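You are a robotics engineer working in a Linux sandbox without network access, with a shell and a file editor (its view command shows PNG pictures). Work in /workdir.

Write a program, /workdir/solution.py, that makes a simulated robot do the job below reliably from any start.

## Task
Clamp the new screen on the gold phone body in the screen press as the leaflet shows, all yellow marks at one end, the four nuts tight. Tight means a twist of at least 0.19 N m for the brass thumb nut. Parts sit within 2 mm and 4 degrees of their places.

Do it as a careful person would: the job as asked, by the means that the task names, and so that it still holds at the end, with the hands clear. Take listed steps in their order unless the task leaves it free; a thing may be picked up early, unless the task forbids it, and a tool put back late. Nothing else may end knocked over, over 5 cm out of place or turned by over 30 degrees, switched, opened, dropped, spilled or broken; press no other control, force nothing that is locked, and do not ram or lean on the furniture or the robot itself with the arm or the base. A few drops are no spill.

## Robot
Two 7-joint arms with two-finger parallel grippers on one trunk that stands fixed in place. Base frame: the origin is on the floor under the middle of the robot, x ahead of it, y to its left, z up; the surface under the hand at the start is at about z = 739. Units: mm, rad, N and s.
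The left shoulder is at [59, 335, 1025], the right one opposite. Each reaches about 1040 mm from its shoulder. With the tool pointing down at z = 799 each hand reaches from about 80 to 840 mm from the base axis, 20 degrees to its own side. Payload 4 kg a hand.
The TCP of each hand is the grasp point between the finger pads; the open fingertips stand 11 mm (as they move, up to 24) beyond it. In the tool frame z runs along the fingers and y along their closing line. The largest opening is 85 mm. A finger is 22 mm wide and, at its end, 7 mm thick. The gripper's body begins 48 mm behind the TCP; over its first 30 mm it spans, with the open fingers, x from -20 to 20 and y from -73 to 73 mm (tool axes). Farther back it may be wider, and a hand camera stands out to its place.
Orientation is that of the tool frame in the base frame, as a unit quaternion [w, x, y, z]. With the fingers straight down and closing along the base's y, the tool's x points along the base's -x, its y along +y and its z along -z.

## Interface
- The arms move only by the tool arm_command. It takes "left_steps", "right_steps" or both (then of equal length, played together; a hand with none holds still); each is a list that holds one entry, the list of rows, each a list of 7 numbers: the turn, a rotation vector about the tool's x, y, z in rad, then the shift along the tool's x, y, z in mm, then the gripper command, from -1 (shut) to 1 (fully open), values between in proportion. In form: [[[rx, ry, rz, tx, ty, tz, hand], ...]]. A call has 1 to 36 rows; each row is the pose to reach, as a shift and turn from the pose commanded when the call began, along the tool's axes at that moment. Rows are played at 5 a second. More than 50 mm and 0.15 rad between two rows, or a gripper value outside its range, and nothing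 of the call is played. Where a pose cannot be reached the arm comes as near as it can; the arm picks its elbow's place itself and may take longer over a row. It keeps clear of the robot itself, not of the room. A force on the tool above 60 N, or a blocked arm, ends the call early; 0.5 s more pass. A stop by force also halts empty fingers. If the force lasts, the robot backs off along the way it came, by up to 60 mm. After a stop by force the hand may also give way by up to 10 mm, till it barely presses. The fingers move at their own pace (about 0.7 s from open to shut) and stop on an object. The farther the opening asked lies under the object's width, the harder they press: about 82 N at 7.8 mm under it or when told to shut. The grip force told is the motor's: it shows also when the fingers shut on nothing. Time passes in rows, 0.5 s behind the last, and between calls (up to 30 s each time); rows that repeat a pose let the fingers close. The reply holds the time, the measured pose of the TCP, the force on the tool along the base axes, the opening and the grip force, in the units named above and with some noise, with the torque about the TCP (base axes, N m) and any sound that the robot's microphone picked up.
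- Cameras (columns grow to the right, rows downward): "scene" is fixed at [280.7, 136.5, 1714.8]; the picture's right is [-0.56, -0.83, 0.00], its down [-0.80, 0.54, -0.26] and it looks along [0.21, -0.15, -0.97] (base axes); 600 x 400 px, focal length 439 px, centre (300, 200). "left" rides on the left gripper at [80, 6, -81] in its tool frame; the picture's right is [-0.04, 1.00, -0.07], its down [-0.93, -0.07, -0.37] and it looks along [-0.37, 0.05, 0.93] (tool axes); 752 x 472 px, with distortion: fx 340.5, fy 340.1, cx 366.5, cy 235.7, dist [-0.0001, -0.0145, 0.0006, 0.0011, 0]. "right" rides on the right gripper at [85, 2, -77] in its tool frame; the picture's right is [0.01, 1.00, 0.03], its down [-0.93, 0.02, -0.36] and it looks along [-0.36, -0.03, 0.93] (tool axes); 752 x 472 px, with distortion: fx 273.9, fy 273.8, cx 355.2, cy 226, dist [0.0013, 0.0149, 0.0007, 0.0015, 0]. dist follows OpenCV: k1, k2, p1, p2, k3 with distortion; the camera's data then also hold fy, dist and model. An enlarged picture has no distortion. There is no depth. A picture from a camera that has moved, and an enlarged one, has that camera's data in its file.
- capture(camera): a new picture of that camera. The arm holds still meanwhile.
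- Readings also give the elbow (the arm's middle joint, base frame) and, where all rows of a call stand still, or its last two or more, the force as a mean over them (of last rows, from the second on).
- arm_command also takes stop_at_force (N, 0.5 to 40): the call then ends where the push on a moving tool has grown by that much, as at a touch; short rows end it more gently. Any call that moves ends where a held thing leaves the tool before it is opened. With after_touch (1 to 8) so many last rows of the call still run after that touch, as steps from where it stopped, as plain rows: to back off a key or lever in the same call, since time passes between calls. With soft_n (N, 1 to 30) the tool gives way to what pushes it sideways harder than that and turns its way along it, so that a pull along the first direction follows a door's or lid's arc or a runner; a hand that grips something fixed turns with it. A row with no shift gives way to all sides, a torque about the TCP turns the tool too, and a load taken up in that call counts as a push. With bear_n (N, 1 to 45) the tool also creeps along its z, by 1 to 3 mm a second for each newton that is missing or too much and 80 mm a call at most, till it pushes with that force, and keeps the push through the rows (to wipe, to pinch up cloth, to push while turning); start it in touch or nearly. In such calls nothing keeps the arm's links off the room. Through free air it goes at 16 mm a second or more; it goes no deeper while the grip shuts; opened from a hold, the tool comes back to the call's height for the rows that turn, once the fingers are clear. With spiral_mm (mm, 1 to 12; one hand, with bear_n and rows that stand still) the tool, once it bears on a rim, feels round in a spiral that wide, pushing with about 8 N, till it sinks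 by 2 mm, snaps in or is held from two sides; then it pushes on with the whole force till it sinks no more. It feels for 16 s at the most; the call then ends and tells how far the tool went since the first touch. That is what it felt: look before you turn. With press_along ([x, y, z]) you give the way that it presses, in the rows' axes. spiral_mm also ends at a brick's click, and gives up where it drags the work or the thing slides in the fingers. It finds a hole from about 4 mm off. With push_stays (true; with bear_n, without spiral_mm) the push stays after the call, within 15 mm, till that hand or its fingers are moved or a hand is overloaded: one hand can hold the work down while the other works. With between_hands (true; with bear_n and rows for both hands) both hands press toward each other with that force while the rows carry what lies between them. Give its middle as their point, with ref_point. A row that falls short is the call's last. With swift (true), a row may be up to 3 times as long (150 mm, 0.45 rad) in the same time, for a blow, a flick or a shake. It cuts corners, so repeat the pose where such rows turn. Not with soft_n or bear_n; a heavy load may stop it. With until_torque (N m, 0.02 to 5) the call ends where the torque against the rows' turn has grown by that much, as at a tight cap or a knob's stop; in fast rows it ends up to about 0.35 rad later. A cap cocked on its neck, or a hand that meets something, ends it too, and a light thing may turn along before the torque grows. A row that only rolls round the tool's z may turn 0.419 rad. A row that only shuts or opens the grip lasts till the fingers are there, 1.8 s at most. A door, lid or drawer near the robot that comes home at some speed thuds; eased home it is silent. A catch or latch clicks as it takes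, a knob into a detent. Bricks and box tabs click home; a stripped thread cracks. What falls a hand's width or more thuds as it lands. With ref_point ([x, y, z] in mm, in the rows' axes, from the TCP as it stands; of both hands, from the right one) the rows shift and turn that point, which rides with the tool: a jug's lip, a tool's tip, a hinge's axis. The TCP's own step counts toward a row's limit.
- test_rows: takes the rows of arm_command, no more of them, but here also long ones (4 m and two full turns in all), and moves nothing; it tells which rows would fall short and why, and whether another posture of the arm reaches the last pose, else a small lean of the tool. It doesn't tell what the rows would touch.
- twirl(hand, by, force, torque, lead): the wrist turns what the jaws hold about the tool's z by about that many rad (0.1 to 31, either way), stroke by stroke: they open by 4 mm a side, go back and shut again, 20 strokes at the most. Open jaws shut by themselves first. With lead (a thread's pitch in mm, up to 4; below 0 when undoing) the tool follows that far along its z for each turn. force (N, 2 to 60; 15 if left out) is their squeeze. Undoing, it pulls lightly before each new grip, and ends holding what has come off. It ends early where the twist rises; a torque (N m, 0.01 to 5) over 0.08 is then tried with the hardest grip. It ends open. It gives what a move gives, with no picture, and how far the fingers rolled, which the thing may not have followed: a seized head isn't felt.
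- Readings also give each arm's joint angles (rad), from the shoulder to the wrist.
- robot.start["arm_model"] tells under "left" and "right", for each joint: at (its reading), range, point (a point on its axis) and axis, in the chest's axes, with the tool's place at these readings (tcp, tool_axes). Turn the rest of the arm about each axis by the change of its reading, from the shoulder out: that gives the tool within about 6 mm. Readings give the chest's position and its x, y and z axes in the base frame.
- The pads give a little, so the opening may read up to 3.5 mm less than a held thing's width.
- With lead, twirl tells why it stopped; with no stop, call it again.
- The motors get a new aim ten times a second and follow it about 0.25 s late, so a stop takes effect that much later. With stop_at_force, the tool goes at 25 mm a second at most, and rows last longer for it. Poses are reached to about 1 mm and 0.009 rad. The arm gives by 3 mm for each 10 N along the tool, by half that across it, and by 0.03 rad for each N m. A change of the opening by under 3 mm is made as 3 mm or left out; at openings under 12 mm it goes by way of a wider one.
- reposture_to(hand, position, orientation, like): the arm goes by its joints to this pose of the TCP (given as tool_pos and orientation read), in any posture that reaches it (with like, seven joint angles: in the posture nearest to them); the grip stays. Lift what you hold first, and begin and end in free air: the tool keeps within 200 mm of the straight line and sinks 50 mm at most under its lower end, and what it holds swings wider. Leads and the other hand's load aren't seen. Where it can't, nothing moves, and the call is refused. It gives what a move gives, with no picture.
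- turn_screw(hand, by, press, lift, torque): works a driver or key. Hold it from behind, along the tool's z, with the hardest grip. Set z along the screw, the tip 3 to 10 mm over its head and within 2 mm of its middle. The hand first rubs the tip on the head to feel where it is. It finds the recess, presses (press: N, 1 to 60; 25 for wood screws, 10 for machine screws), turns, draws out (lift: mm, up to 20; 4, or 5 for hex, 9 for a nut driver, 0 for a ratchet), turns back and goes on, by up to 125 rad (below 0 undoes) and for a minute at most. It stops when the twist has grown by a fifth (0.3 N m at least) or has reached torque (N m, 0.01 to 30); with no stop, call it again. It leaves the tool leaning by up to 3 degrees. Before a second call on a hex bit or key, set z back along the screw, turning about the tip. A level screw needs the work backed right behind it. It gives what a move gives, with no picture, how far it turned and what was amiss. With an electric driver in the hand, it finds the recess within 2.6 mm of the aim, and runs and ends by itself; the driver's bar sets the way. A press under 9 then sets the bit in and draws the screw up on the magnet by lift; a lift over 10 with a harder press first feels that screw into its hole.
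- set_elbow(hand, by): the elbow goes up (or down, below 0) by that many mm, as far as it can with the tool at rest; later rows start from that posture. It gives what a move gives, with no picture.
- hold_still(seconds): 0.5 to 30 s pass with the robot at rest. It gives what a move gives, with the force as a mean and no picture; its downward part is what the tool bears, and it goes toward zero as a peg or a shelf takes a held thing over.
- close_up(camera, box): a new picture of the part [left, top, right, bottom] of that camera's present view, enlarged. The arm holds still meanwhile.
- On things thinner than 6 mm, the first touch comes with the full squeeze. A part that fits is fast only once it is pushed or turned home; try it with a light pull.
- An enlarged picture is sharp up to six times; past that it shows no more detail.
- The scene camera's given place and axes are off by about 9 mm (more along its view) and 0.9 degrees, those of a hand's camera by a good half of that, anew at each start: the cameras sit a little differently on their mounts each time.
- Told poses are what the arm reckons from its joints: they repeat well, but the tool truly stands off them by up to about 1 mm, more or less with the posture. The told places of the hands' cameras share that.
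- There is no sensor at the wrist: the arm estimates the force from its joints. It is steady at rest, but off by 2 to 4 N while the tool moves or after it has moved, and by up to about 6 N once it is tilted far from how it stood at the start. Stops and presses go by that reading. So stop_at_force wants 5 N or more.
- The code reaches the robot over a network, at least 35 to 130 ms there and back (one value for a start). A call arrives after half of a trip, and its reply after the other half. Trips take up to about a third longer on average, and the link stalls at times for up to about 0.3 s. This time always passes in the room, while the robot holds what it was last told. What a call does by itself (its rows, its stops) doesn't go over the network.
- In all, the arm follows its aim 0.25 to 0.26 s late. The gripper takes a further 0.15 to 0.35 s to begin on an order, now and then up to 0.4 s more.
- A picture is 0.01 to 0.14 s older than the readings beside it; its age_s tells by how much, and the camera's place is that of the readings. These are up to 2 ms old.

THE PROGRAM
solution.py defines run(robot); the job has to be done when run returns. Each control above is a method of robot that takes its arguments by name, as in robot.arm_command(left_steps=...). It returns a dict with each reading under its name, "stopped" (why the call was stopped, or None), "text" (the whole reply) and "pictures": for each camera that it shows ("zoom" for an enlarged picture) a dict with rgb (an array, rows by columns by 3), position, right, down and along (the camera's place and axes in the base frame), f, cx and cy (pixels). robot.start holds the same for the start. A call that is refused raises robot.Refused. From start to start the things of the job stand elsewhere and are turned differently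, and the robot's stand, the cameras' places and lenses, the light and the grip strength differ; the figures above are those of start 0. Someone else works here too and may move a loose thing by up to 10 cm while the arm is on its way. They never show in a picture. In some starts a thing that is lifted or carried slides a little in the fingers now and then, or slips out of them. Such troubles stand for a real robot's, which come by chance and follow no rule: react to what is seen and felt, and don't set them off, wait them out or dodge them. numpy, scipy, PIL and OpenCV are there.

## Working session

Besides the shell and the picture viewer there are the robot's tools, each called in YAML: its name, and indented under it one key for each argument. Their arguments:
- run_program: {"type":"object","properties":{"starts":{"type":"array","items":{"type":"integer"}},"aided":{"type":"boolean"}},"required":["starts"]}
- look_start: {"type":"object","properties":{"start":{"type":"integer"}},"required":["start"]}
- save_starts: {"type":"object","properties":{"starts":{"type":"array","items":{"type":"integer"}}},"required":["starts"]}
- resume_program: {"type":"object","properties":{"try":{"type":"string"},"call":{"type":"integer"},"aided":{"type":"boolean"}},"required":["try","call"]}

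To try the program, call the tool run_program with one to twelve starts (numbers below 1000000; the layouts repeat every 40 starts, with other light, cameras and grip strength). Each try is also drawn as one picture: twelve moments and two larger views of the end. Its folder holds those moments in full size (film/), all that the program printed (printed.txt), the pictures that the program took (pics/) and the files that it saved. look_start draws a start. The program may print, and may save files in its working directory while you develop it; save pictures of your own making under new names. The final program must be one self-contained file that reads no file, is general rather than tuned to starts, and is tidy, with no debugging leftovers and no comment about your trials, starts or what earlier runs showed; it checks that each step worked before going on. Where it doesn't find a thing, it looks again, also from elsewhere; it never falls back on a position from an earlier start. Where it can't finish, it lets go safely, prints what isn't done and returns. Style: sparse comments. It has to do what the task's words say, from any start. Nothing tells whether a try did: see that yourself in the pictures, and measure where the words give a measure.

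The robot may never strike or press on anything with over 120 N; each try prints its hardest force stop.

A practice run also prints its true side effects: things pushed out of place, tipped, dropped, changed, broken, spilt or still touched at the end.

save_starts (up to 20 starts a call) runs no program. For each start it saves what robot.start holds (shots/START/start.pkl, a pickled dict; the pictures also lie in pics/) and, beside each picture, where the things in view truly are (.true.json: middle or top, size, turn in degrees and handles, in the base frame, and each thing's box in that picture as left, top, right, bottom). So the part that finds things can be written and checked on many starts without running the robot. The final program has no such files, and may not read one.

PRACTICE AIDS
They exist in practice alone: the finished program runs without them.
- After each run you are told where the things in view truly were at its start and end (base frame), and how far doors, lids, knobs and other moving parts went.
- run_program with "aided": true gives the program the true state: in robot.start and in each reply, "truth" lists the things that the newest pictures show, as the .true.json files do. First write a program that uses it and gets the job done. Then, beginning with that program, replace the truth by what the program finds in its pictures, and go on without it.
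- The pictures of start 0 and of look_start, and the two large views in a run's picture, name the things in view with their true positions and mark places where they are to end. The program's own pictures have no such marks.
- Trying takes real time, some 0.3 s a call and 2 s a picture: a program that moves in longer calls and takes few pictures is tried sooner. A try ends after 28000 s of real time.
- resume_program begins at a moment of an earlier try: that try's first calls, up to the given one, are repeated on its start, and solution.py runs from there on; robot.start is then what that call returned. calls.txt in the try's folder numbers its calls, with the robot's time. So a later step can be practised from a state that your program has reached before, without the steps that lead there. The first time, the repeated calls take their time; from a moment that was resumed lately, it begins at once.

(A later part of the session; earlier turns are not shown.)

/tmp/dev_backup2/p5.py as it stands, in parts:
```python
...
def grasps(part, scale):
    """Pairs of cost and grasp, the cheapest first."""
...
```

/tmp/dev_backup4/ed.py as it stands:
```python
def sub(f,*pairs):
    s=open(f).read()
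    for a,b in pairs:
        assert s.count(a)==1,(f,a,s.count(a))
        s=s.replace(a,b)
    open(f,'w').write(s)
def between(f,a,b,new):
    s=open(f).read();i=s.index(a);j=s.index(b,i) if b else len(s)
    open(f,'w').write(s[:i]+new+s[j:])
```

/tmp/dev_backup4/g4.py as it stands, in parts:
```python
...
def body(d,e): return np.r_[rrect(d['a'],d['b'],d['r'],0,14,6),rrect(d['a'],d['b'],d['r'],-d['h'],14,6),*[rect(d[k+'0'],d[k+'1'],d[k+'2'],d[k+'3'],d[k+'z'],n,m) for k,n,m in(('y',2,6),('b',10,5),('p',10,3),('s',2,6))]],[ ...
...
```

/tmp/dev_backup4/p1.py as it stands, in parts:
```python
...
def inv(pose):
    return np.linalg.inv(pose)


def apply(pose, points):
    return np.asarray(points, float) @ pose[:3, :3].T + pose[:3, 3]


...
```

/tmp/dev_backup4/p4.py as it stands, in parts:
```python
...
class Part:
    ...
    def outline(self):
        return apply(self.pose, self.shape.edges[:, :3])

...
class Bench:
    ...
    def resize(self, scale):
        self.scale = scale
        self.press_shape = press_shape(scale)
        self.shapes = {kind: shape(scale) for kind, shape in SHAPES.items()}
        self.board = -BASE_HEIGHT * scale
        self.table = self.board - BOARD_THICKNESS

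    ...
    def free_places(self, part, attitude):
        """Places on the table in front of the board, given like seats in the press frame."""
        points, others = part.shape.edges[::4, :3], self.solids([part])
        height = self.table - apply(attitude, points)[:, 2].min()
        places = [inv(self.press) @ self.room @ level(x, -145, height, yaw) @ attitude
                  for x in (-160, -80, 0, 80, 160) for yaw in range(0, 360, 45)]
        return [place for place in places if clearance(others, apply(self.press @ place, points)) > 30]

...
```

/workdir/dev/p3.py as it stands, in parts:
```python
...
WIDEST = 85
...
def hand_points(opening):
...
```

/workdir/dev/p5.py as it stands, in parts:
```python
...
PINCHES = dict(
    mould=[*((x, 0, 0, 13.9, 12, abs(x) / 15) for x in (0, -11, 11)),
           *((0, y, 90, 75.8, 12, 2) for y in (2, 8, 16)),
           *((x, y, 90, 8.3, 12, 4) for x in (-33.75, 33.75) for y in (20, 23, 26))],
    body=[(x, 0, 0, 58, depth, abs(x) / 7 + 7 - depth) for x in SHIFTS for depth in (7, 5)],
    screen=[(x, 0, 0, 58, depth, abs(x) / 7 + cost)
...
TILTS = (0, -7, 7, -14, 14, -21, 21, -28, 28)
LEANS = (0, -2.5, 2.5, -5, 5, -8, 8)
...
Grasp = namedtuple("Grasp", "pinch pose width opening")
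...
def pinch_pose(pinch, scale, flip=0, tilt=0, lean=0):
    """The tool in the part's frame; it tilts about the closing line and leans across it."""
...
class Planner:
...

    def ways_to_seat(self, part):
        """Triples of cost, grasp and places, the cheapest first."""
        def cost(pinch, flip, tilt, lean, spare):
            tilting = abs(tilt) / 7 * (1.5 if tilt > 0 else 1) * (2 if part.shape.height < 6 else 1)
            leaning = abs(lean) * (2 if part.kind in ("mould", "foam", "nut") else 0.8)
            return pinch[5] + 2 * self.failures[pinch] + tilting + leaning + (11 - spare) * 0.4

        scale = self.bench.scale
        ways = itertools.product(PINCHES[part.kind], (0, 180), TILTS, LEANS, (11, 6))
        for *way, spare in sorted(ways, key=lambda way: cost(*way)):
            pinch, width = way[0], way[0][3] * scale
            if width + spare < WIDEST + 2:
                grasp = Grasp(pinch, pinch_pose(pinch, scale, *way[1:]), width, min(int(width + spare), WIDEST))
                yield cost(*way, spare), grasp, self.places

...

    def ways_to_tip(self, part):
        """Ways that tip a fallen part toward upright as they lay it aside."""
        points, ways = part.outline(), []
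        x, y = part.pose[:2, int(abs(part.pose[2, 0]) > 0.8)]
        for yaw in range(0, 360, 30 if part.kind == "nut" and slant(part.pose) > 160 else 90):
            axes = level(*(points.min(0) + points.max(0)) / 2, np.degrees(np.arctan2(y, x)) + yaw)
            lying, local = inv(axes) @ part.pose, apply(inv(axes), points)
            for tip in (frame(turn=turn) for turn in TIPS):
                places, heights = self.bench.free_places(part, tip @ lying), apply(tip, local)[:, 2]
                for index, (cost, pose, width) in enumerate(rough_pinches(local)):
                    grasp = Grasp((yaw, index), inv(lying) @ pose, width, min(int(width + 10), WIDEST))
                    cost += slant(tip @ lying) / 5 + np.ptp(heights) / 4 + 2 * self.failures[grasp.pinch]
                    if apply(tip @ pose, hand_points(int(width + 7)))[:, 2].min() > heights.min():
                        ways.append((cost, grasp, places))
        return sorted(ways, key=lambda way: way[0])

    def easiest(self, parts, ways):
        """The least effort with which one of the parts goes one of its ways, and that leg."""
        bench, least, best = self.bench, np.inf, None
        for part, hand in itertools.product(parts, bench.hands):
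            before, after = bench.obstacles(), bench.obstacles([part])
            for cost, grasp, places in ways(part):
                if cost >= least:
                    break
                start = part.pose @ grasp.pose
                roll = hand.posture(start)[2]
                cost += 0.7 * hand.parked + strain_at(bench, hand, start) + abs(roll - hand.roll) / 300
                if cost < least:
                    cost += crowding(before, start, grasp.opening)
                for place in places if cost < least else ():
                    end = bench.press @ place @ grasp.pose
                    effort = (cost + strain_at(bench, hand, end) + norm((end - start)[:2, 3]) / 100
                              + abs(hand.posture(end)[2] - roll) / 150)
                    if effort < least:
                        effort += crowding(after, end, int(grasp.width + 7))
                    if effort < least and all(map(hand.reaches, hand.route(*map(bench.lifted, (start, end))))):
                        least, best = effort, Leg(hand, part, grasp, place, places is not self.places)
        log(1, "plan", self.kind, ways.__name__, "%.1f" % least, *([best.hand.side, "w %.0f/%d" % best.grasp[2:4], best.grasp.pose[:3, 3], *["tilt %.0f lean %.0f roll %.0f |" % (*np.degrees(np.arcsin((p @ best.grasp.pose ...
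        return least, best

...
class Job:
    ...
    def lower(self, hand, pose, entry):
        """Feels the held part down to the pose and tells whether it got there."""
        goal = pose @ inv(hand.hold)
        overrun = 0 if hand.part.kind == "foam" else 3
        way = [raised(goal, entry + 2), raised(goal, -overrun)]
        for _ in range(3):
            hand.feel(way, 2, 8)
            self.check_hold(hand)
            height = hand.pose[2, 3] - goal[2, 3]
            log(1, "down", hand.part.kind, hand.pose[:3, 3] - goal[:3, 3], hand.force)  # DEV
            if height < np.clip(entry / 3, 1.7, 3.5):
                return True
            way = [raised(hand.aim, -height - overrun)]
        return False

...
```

View /tmp/m.png

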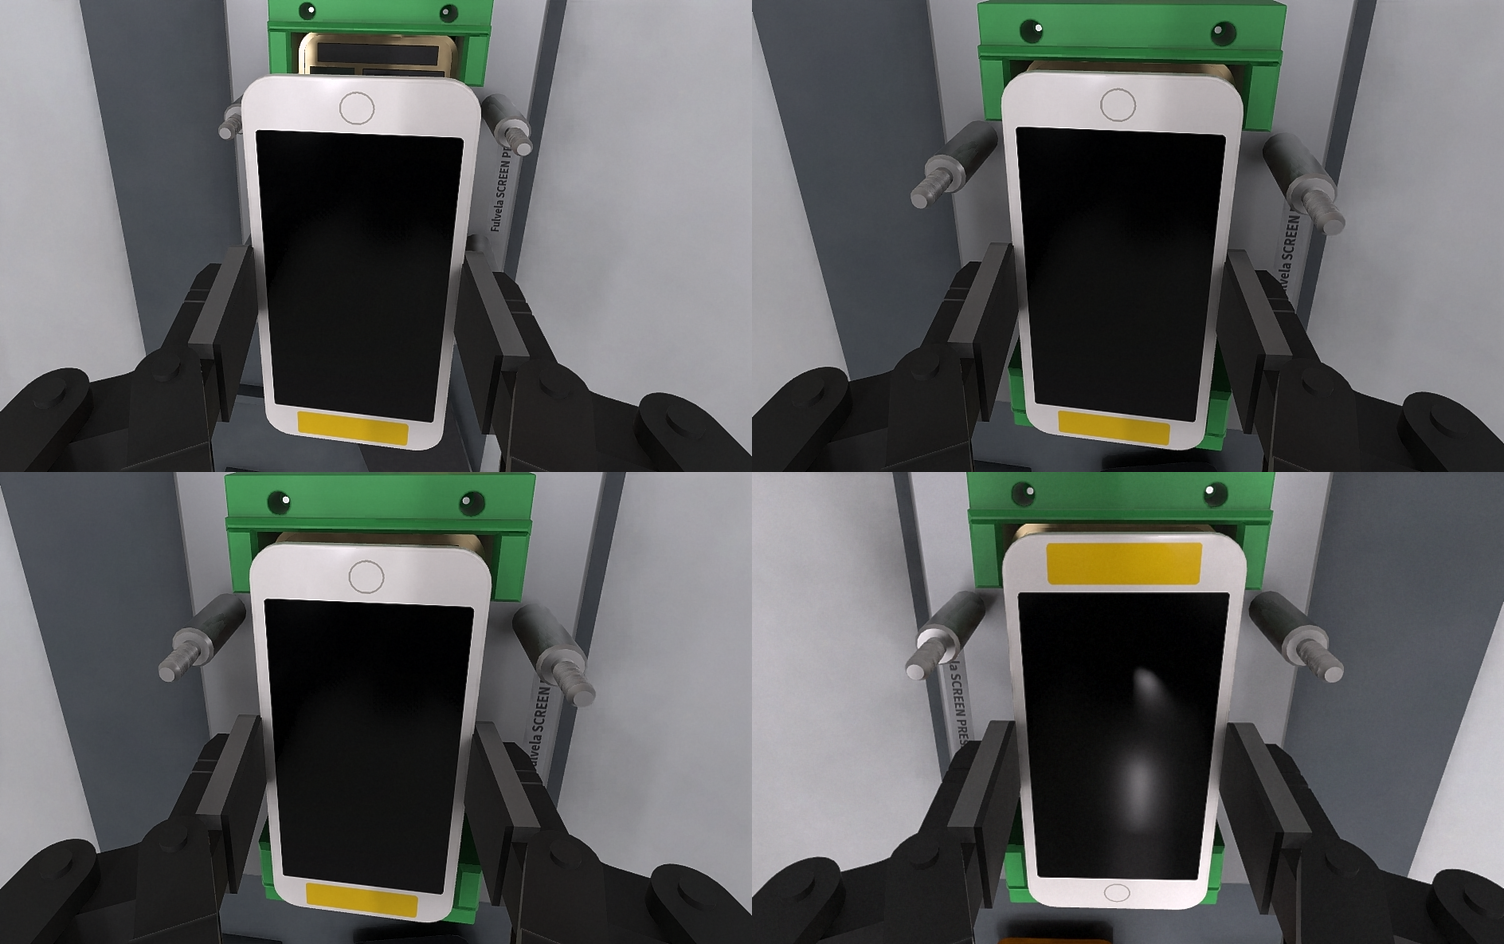

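```bash
cd /workdir && python - <<'E'
import sys; sys.path.insert(0,'dev')
from ed import *
between('dev/p5.py','    def ways_to_seat(self, part):','    def ways_to_tip','''    def grasps(self, part):
        """Pairs of cost and grasp for an upright part."""
        scale = self.bench.scale
        tilt_cost = (2 if part.shape.height < 6 else 1) / 7
        lean_cost = 2 if part.kind in ("mould", "foam", "nut") else 0.8
        for pinch, flip, tilt, lean in itertools.product(PINCHES[part.kind], (0, 180), TILTS, LEANS):
            pose, width = pinch_pose(pinch, scale, flip, tilt, lean), pinch[3] * scale
            cost = pinch[5] + 2 * self.failures[pinch] + max(-tilt, 1.5 * tilt) * tilt_cost + abs(lean) * lean_cost
            for spare, extra_cost in ((11, 0), (6, 2)):
                if width + spare < WIDEST + 2:
                    yield cost + extra_cost, Grasp(pinch, pose, width, min(int(width + spare), WIDEST))

    def ways_to_seat(self, part):
        for cost, grasp in self.grasps(part):
            # A leaning grasp has one fingertip under the screen, where it would land on the body.
            awkward = part.kind == "screen" and abs(grasp.pose[2, 1]) > 0.01
            yield cost + 25 * awkward, grasp, self.places

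    def ways_aside(self, part):
        places = self.bench.free_places(part, np.eye(4))
        return ((cost, grasp, places) for cost, grasp in self.grasps(part))

''')
sub('dev/p5.py',
("        points, ways = part.outline(), []\n","        points = part.outline()\n"),
("""                        ways.append((cost, grasp, places))
        return sorted(ways, key=lambda way: way[0])
""","""                        yield cost, grasp, places
"""),
("for cost, grasp, places in ways(part):","for cost, grasp, places in sorted(ways(part), key=lambda way: way[0]):"))
E
python build.py; cat dev/t2.py; time python dev/t2.py 2>&1 | cut -c1-220 | tail -60
```

```text
1670 lines
# planner on the true layouts
import sys,json,pickle,time
sys.path.insert(0,'/workdir')
from solution import *
import solution as S
nm={v:k for k,v in S._NAMES.items()}
class R: Refused=KeyError
for s in map(int,sys.argv[1:] or range(20)):
    r=R();r.start=pickle.load(open(f'/workdir/shots/{s}/start.pkl','rb'))
    T={(t['name'],tuple(t['centre'])):t for c in('scene','left','right') for t in json.load(open(f'/workdir/shots/{s}/pics/000_{c}.true.json'))['things']}.values()
    job=Job(r);b=job.bench;t0=time.time();b.find_press();t1=time.time()
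    P=[t for t in T if t['name']=='screen press']
    if P:
        P=P[0];sc=P['size'][0]/184;PP=level(*P['centre'][:2],P['foot_top_z'][0]+13*sc,P['yaw'])
        e=(b.press-PP)[:3,3].round();b.press=PP;b.resize(sc)
    print(s,b.press[:3,3].round(),'sc %.2f'%b.scale,e,'%.1fs'%(t1-t0),end=' | ')
    for h in b.hands:
        print(sum(b.viewpoint(h,apply(b.press,(0,0,10)),*st) is not None for st in ((300, 40, -15), (175, 45, 12), (175, 110, -12), (175, 175, -38), (185, 240, -5),(250, 300, -30))),
          sum(b.viewpoint(h,apply(b.press,(-h.sign*x,20,0)),310,ro,-10) is not None for x in(145,235) for ro in (45,310)),end=' ')
    for t in T:
        k=nm.get(t['name'])
        if not k: continue
        sh=b.shapes[k];p=level(*t['centre'],t['yaw']+(90 if k=='bar' else 0))
        if k=='mould': p=level(*t['centre'],t['yaw']+MY)@frame((0,-8.6*b.scale,7.9*b.scale)) if (MY:=-90) else 0
        else: p=raised(p,sh.height/2)
        b.parts.append(Part(k,sh,p))
    for seat in SEATS:
        parts=[p for p in b.parts if p.kind==seat.kind and not p.seat]
        if not parts: print('?',end=' ');continue
        t0=time.time();pl=Planner(b,seat);e,leg=pl.easiest(parts,pl.ways_to_seat)
        o=''
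        if e>16:
            d,f=pl.easiest(parts,pl.ways_aside);o='R%.0f'%d
            leg=leg or f
        if leg is None: print(seat.kind,'NONE',end=' ');continue
        if seat.kind=='nut': o+='a%d'%(7.5*max(len(turning_arc(leg.hand,b.press@pl.places[0],pinch_pose(PINCHES['nut'][0],b.scale,0,t))) for t in(0,-12,-20,-27)))
        print('%s%s:%.0f/t%.0f,%.0f%s%s'%(seat.kind[:2],leg.hand.side[0].upper(),e,*np.degrees(np.arcsin(leg.grasp.pose[2,:2]))+.01,'w%.0f'%leg.grasp.width if seat.kind=='mould' else '',o),end=' ')
        leg.part.seat=seat;leg.part.pose=b.press@pl.places[0]
    print('%.1fs'%(time.time()-t1))
0 [560.  27. 758.] sc 1.00 [-6. -0.  0.] 0.7s | 5 4 5 4 moL:3/t0,0w14 moR:4/t0,0w14 boR:2/t0,0 scL:4/t0,0 foR:3/t0,0 plL:3/t0,0 baL:4/t0,0 baR:3/t0,0 nuR:3/t0,0a315 nuR:3/t0,0a322 nuL:4/t0,0a322 nuL:4/t0,0a322 5.5s
1 [682. -78. 750.] sc 1.08 [-13. -10.   8.] 1.2s | 5 4 5 4 moR:10/t21,0w15 moR:inf/t21,0w9R13 boL:8/t14,0 scL:inf/t14,0R12 foam NONE plR:2/t0,0 baR:5/t0,0 baL:7/t14,0 nuR:12/t7,0a322 nuR:11/t0,0a315 nuL:14/t14,0a127 nuL:
2 [659. -98. 766.] sc 1.06 [ 8. -4. -8.] 0.6s | 5 4 5 4 moR:10/t7,0w80 moR:12/t14,0w80 boL:8/t14,0 scL:inf/t28,0R15 foR:3/t0,0 plR:3/t0,0 baR:4/t0,0 baL:6/t14,0 nuR:4/t0,0a322 nuR:4/t0,0a322 nuL:6/t14,0a135 nuL:4/t0,0a32
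3 [547. -49. 769.] sc 1.04 [  3.  -5. -11.] 0.7s | 5 4 5 4 moL:4/t0,0w15 moR:6/t0,0w15 boR:3/t0,0 scL:3/t0,0 foR:3/t0,0 plL:3/t0,0 baL:3/t0,0 baR:3/t0,0 nuR:3/t0,0a322 nuR:4/t0,0a322 nuL:4/t0,0a315 nuL:4/t0,0a322 5.5s
4 [546. -71. 767.] sc 0.99 [ -0. -10.  -9.] 0.7s | 5 4 5 4 moR:4/t0,0w14 moR:3/t0,0w14 boL:3/t0,0 scL:4/t0,0 foR:3/t0,0 plR:3/t0,0 baL:4/t0,0 baR:4/t0,0 nuR:4/t0,0a322 nuR:4/t0,0a315 nuL:4/t0,0a322 nuL:4/t0,0a315 5.1s
5 [608.  29. 754.] sc 1.01 [ 5. -6.  4.] 0.6s | 5 4 5 4 moL:5/t7,0w14 moR:5/t0,0w14 boR:2/t0,0 scL:3/t0,0 foR:3/t0,0 plL:3/t0,0 baL:3/t0,0 baR:4/t0,0 nuR:7/t0,0a322 nuR:8/t0,0a322 nuL:8/t0,0a322 nuL:8/t0,0a315 6.5s
6 [547.  55. 757.] sc 1.02 [-4.  4.  1.] 0.7s | 5 4 5 4 moL:4/t0,0w14 moR:6/t7,0w14 boL:3/t0,0 scL:4/t0,0 foR:3/t0,0 plR:3/t0,0 baL:4/t0,0 baR:3/t0,0 nuR:4/t0,0a322 nuR:4/t0,0a315 nuL:4/t0,0a322 nuL:4/t0,0a315 5.9s
7 [606. -59. 758.] sc 0.93 [ 3. -1. -0.] 0.8s | 5 4 5 4 moR:5/t0,0w13 moR:7/t7,0w71 boL:3/t0,0 scL:3/t0,0 foR:3/t0,0 plR:3/t0,0 baL:4/t0,0 baR:4/t0,0 nuR:4/t0,0a315 nuR:4/t0,0a322 nuL:4/t0,0a322 nuL:4/t0,0a315 6.0s
8 [674. -59. 753.] sc 0.96 [-7.  5.  5.] 0.7s | 5 4 5 4 moR:7/t14,0w73 moR:8/t14,0w73 boL:4/t7,0 scL:inf/t7,0R8 foR:4/t0,0 plR:3/t0,0 baR:5/t0,0 baL:6/t14,0 nuR:9/t0,0a322 nuR:9/t0,0a315 nuL:11/t14,0a142 nuL:9/t0,0a322 1
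9 [611.  42. 757.] sc 1.08 [ 1. 17.  1.] 0.7s | 5 4 5 4 moL:5/t0,0w15 moR:8/t7,0w15 boL:3/t0,0 scL:4/t0,0 foR:3/t0,0 plR:3/t0,0 baR:4/t0,0 baL:6/t7,0 nuR:5/t0,0a322 nuR:5/t0,0a322 nuL:4/t0,0a322 nuL:4/t0,0a322 6.1s
10 [636. -18. 758.] sc 0.99 [-7. 10.  0.] 0.7s | 5 4 5 4 moR:6/t7,0w75 moL:6/t14,0w14 boR:4/t0,0 scL:3/t0,0 foR:3/t0,0 plL:3/t0,0 baL:4/t0,0 baR:4/t0,0 nuR:4/t0,0a322 nuR:4/t0,0a322 nuL:5/t0,0a322 nuL:4/t0,0a315 5.7s
11 [546.  27. 753.] sc 0.98 [-7.  8.  5.] 0.7s | 5 4 5 4 moL:3/t0,0w14 moR:3/t0,0w14 boL:2/t0,0 scL:4/t0,0 foR:4/t0,0 plR:3/t0,0 baL:4/t0,0 baR:4/t0,0 nuR:8/t0,0a322 nuR:8/t0,0a315 nuL:8/t0,0a322 nuL:8/t0,0a315 6.7s
12 [559.  26. 756.] sc 0.93 [-0. -3.  2.] 0.7s | 5 4 5 4 moL:4/t0,0w13 moR:4/t0,0w70 boL:3/t0,0 scL:4/t0,0 foR:3/t0,0 plR:3/t0,0 baL:4/t0,0 baR:4/t0,0 nuR:6/t0,0a315 nuR:6/t0,0a322 nuL:6/t0,0a322 nuL:6/t0,0a322 6.4s
13 [668. -46. 768.] sc 1.03 [ 15.  -8. -10.] 0.6s | 5 4 5 4 moR:7/t14,0w14 moL:8/t21,0w14 boR:4/t0,0 scL:9/t7,0 foR:3/t0,0 plL:5/t7,0 baL:5/t0,0 baR:3/t0,0 nuR:4/t7,0a322 nuR:4/t0,0a322 nuL:6/t14,0a150 nuL:4/t0,0a315 6.4
14 [669. -31. 758.] sc 0.98 3.533494532025008 0.7s | 5 4 5 4 moL:7/t21,0w74 moR:6/t7,0w74 boR:3/t0,0 scL:5/t0,0 foR:3/t0,0 plL:4/t0,0 baL:4/t0,0 baR:4/t0,0 nuR:4/t7,0a322 nuR:4/t0,0a315 nuL:6/t7,0a157 nuL:4/t0,0a322 6.4s
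15 [630. -88. 768.] sc 0.94 [ 14. -12. -10.] 0.6s | 5 4 5 4 moR:6/t0,0w13 moR:6/t7,0w71 boL:5/t0,0 scL:5/t0,0 foR:3/t0,0 plR:3/t0,0 baR:4/t0,0 baL:6/t7,0 nuR:4/t0,0a322 nuR:4/t0,0a322 nuL:5/t7,0a157 nuL:4/t0,0a322 6.4s
16 [660.  -2. 749.] sc 0.95 [-14.   7.   9.] 0.7s | 5 4 5 4 moR:8/t14,0w72 moL:8/t14,0w72 boL:5/t0,0 scL:6/t0,0 foam NONE plR:3/t0,0 baL:6/t0,0 baR:6/t0,0 nuR:28/t0,-8R28a315 nut NONE nut NONE nut NONE 33.3s
17 [690. -21. 760.] sc 0.95 [ 1.  4. -2.] 0.7s | 5 4 5 4 moR:9/t21,0w72 moR:6/t14,0w72 boR:5/t0,0 scL:34/t0,-5Rinf foR:5/t0,0 plL:5/t7,0 baL:5/t7,0 baR:4/t0,0 nuR:5/t7,0a165 nuR:4/t0,0a322 nuL:6/t14,0a142 nuL:4/t0,0a322 
18 [641.  90. 762.] sc 0.98 [-8. -5. -4.] 0.7s | 5 4 5 4 moL:5/t7,0w74 moL:6/t14,0w74 boL:4/t0,0 scL:4/t0,0 foR:6/t7,0 plR:6/t14,0 baL:4/t0,0 baR:5/t7,0 nuL:5/t0,0a315 nuR:3/t0,0a315 nuL:4/t0,0a322 nuR:5/t0,0a322 5.7s
19 [624. 106. 766.] sc 0.95 [ 1. 11. -8.] 0.7s | 5 4 5 4 moL:5/t7,0w13 moL:6/t7,0w72 boR:4/t7,0 scL:3/t0,0 foR:6/t7,0 plL:2/t0,0 baL:4/t0,0 baR:5/t7,0 nuL:4/t0,0a322 nuR:3/t0,0a322 nuL:4/t0,0a322 nuR:5/t0,0a322 5.5s
real	3m6.290s
user	3m5.312s
sys	0m0.516s
```

```bash
cd /workdir && python - <<'E'
from PIL import Image
import glob
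fs=sorted(glob.glob('runs/002_start0/pics/00[3-8]*.png'))
ims=[Image.open(f) for f in fs]
W=Image.new('RGB',(752*2,472*3))
for i,m in enumerate(ims): W.paste(m.resize((752,472)),(752*(i%2),472*(i//2)))
W.save('/tmp/leaf.png')
E
```

```text
(no output)
```

View /tmp/leaf.png

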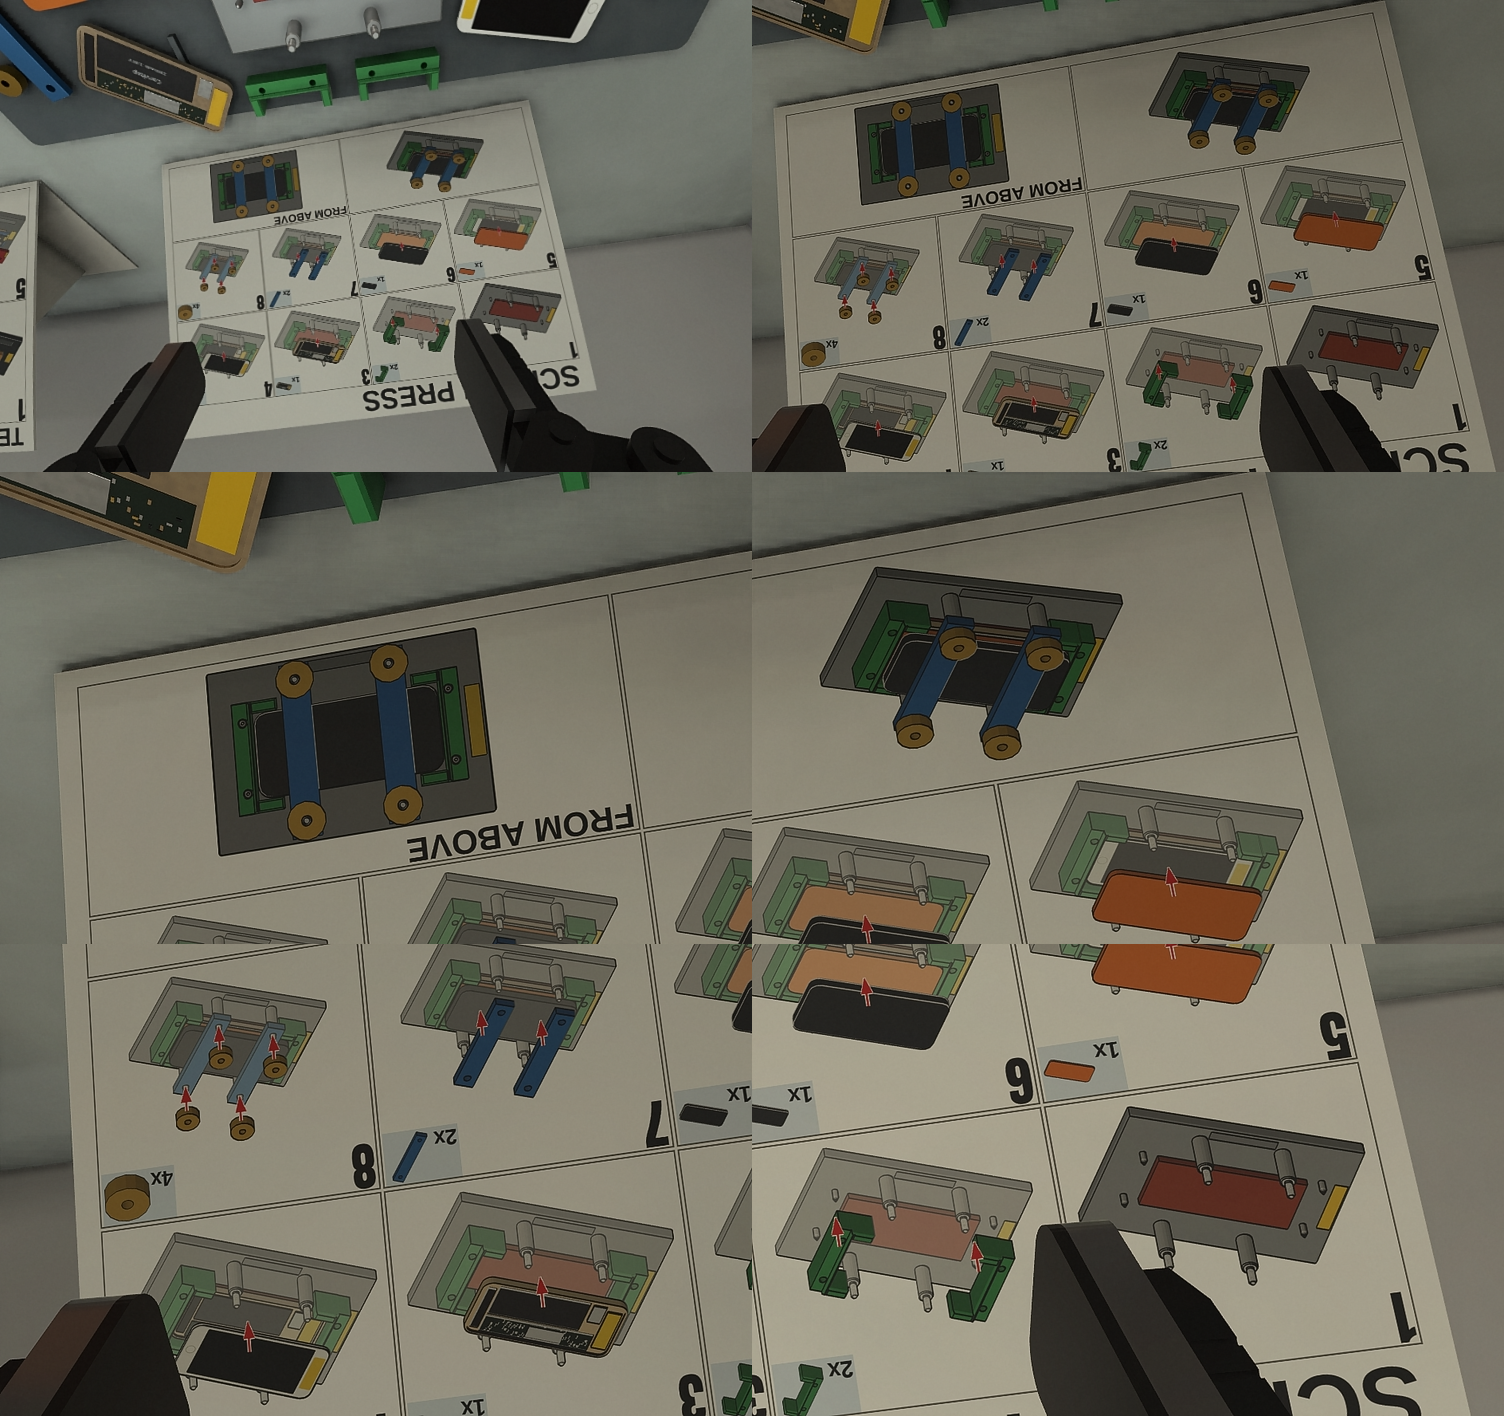

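```bash
cd /workdir && sed -i 's/b.press=PP;b.resize/b.room=b.press=PP;b.resize/' dev/t2.py && (for s in "1 2" "8 16" "17 13"; do python dev/t2.py $s 2>&1 | cut -c1-260 & done; wait); nproc
```

```text
8 [674. -59. 753.] sc 0.96 [-7.  5.  5.] 1.0s | 5 4 5 4 moR:7/t14,0w73 moR:8/t14,0w73 boL:4/t7,0 scL:inf/t7,0R8 foR:3/t0,0 plR:3/t0,0 baR:5/t0,0 baL:6/t14,0 nuR:5/t7,0a322 nuR:4/t0,0a315 nuL:6/t14,0a142 nuL:4/t0,0a322 13.6s
16 [660.  -2. 749.] sc 0.95 [-14.   7.   9.] 1.5s | 5 4 5 4 moR:7/t14,0w72 moL:7/t14,0w72 boL:3/t0,0 scL:3/t0,0 foR:7/t0,0 plR:3/t0,0 baL:4/t0,0 baR:4/t0,0 nuR:5/t7,0a315 nuR:4/t0,0a322 nuL:4/t7,0a322 nuL:4/t0,0a322 9.5s
17 [690. -21. 760.] sc 0.95 [ 1.  4. -2.] 1.2s | 5 4 5 4 moR:9/t21,0w72 moR:6/t14,0w72 boR:5/t0,0 scL:34/t0,-5Rinf foR:5/t0,0 plL:5/t7,0 baL:5/t7,0 baR:4/t0,0 nuR:6/t7,0a165 nuR:4/t0,0a322 nuL:6/t14,0a142 nuL:4/t0,0a322 20.0s
13 [668. -46. 768.] sc 1.03 [ 15.  -8. -10.] 0.7s | 5 4 5 4 moR:7/t14,0w14 moL:8/t21,0w14 boR:4/t0,0 scL:9/t7,0 foR:3/t0,0 plL:5/t7,0 baL:5/t0,0 baR:3/t0,0 nuR:4/t7,0a322 nuR:4/t0,0a322 nuL:6/t14,0a150 nuL:4/t0,0a315 7.5s
1 [682. -78. 750.] sc 1.08 [-13. -10.   8.] 2.3s | 5 4 5 4 moR:10/t21,0w15 moL:30/t28,-8w15R11 boL:8/t14,0 scL:inf/t14,0R10 foR:3/t0,0 plR:3/t0,0 baR:4/t0,0 baL:7/t14,0 nuR:4/t7,0a322 nuR:4/t0,0a315 nuL:7/t14,0a127 nuL:4/t0,0a322 15.5s
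2 [659. -98. 766.] sc 1.06 [ 8. -4. -8.] 1.5s | 5 4 5 4 moR:10/t7,0w80 moR:12/t14,0w80 boL:8/t14,0 scL:inf/t28,0R15 foR:3/t0,0 plR:3/t0,0 baR:4/t0,0 baL:6/t14,0 nuR:4/t0,0a322 nuR:4/t0,0a322 nuL:6/t14,0a135 nuL:4/t0,0a322 13.3s
2
```

```bash
cd /workdir && cat > solution.py <<'E'
def run(robot):
    g=2*62.2/85-1
    r=robot.arm_command(left_steps=[[[0,0,0,0,0,0,g]]])
    r=robot.arm_command(left_steps=[[[0,0,0,0,0,-10*i,g] for i in range(1,7)]])
    r=robot.capture(camera="left")
    print([t for t in r["truth"] if t["name"] in ("new white screen","gold phone body")])
E
```

```text
(no output)
```

resume_program:
  try: "017_start17"
  call: 91
  aided: true

```text
start 17: the program ran to its end; ended at 171 s after 3 calls; force stops 0; side effects: none; picture: runs/018_start17/film.png
truly, at the start (base frame, mm): green mould end middle [794.0, 17.0, 759.0], turned -177.0 degrees; blue clamp bar middle [748.0, 253.0, 759.0], turned 93.0 degrees; green mould end middle [795.0, -113.0, 759.0], turned 18.0 degrees; blue clamp bar middle [686.0, -308.0, 759.0], turned -121.0 degrees; gold phone body middle [745.0, -223.0, 759.0], turned 56.0 degrees; new white screen middle [773.0, 153.0, 757.0], turned -94.0 degrees; orange foam pad middle [647.0, -201.0, 755.0], turned -96.0 degrees; black pressure plate middle [677.0, 156.0, 759.0], turned -78.0 degrees; brass thumb nut middle [716.0, 311.0, 754.0], turned -163.0 degrees; brass thumb nut middle [760.0, 301.0, 754.0], turned 103.0 degrees; brass thumb nut middle [644.0, -358.0, 754.0], turned -164.0 degrees; brass thumb nut middle [690.0, -364.0, 754.0], turned -174.0 degrees; screen press middle [690.0, -21.0, 775.0], turned -96.0 degrees; grey job board middle [719.0, -24.0, 749.0], turned -96.0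 degrees
truly, at the end (base frame, mm): green mould end middle [697.0, 36.0, 771.0], turned 84.0 degrees; blue clamp bar middle [748.0, 253.0, 759.0], turned 93.0 degrees; green mould end middle [685.0, -78.0, 771.0], turned -96.0 degrees; blue clamp bar middle [686.0, -308.0, 759.0], turned -121.0 degrees; gold phone body middle [690.0, -21.0, 769.0], turned -96.0 degrees; new white screen middle [691.0, -21.0, 774.0], turned -96.0 degrees; orange foam pad middle [647.0, -201.0, 755.0], turned -96.0 degrees; black pressure plate middle [677.0, 156.0, 759.0], turned -78.0 degrees; brass thumb nut middle [716.0, 311.0, 754.0], turned -163.0 degrees; brass thumb nut middle [760.0, 301.0, 754.0], turned 103.0 degrees; brass thumb nut middle [644.0, -358.0, 754.0], turned -164.0 degrees; brass thumb nut middle [690.0, -364.0, 754.0], turned -174.0 degrees; screen press middle [690.0, -21.0, 775.0], turned -96.0 degrees; grey job board middle [719.0, -24.0, 749.0], turned -96.0 degrees; leaflet middle [1003.0, -95.0, 875.0], turned -105.0 degrees; blue contact plate middle [584.0, -474.0, 758.0], turned -101.0 degrees
[{'name': 'gold phone body', 'centre': [690.0, -21.0, 769.0], 'size': [117.0, 55.0, 7.0], 'yaw': -96.0, 'tilt': 0, 'foot_top_z': [766.0, 773.0]}, {'name': 'new white screen', 'centre': [691.0, -21.0, 774.0], 'size': [117.0, 55.0, 3.0], 'yaw': -96.0, 'tilt': 0, 'foot_top_z': [773.0, 776.0]}]
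```

```bash
cd /workdir && python - <<'E'
import sys; sys.path.insert(0,'dev')
from ed import *
between('dev/p5.py','    def ways_to_seat(self, part):','    def ways_aside','''    def ways_to_seat(self, part):
        return ((cost, grasp, self.places) for cost, grasp in self.grasps(part))

''')
sub('dev/p5.py',
('lean_cost = 2 if part.kind in ("mould", "foam", "nut") else 0.8','lean_cost = 0.8 if part.kind in ("body", "plate", "bar") else 2'),
('''        """Feels the held part down to the pose and tells whether it got there."""
        goal = pose @ inv(hand.hold)
''','''        """Feels the held part down to the pose; tells whether it, or a fingertip under it, got there."""
        goal = pose @ inv(hand.hold)
        underside = apply(pose, hand.part.shape.edges[:, :3])[:, 2].min()
        overhang = underside - apply(goal, hand_points(int(hand.opening)))[:, 2].min()
'''),
("            if height < np.clip(entry / 3, 1.7, 3.5):","            if height < np.clip(entry / 3, 1.7, 3.5) or abs(height - overhang) < 1.5:"))
E
python build.py; python dev/t2.py 17 | cut -c1-200
```

```text
1669 lines
17 [690. -21. 760.] sc 0.95 [ 1.  4. -2.] 0.7s | 5 4 5 4 moR:9/t21,0w72 moR:6/t14,0w72 boR:5/t0,0 scL:14/t14,-2 foR:5/t0,0 plL:5/t7,0 baL:5/t7,0 baR:4/t0,0 nuR:6/t7,0a165 nuR:4/t0,0a322 nuL:6/t14,0a14
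```

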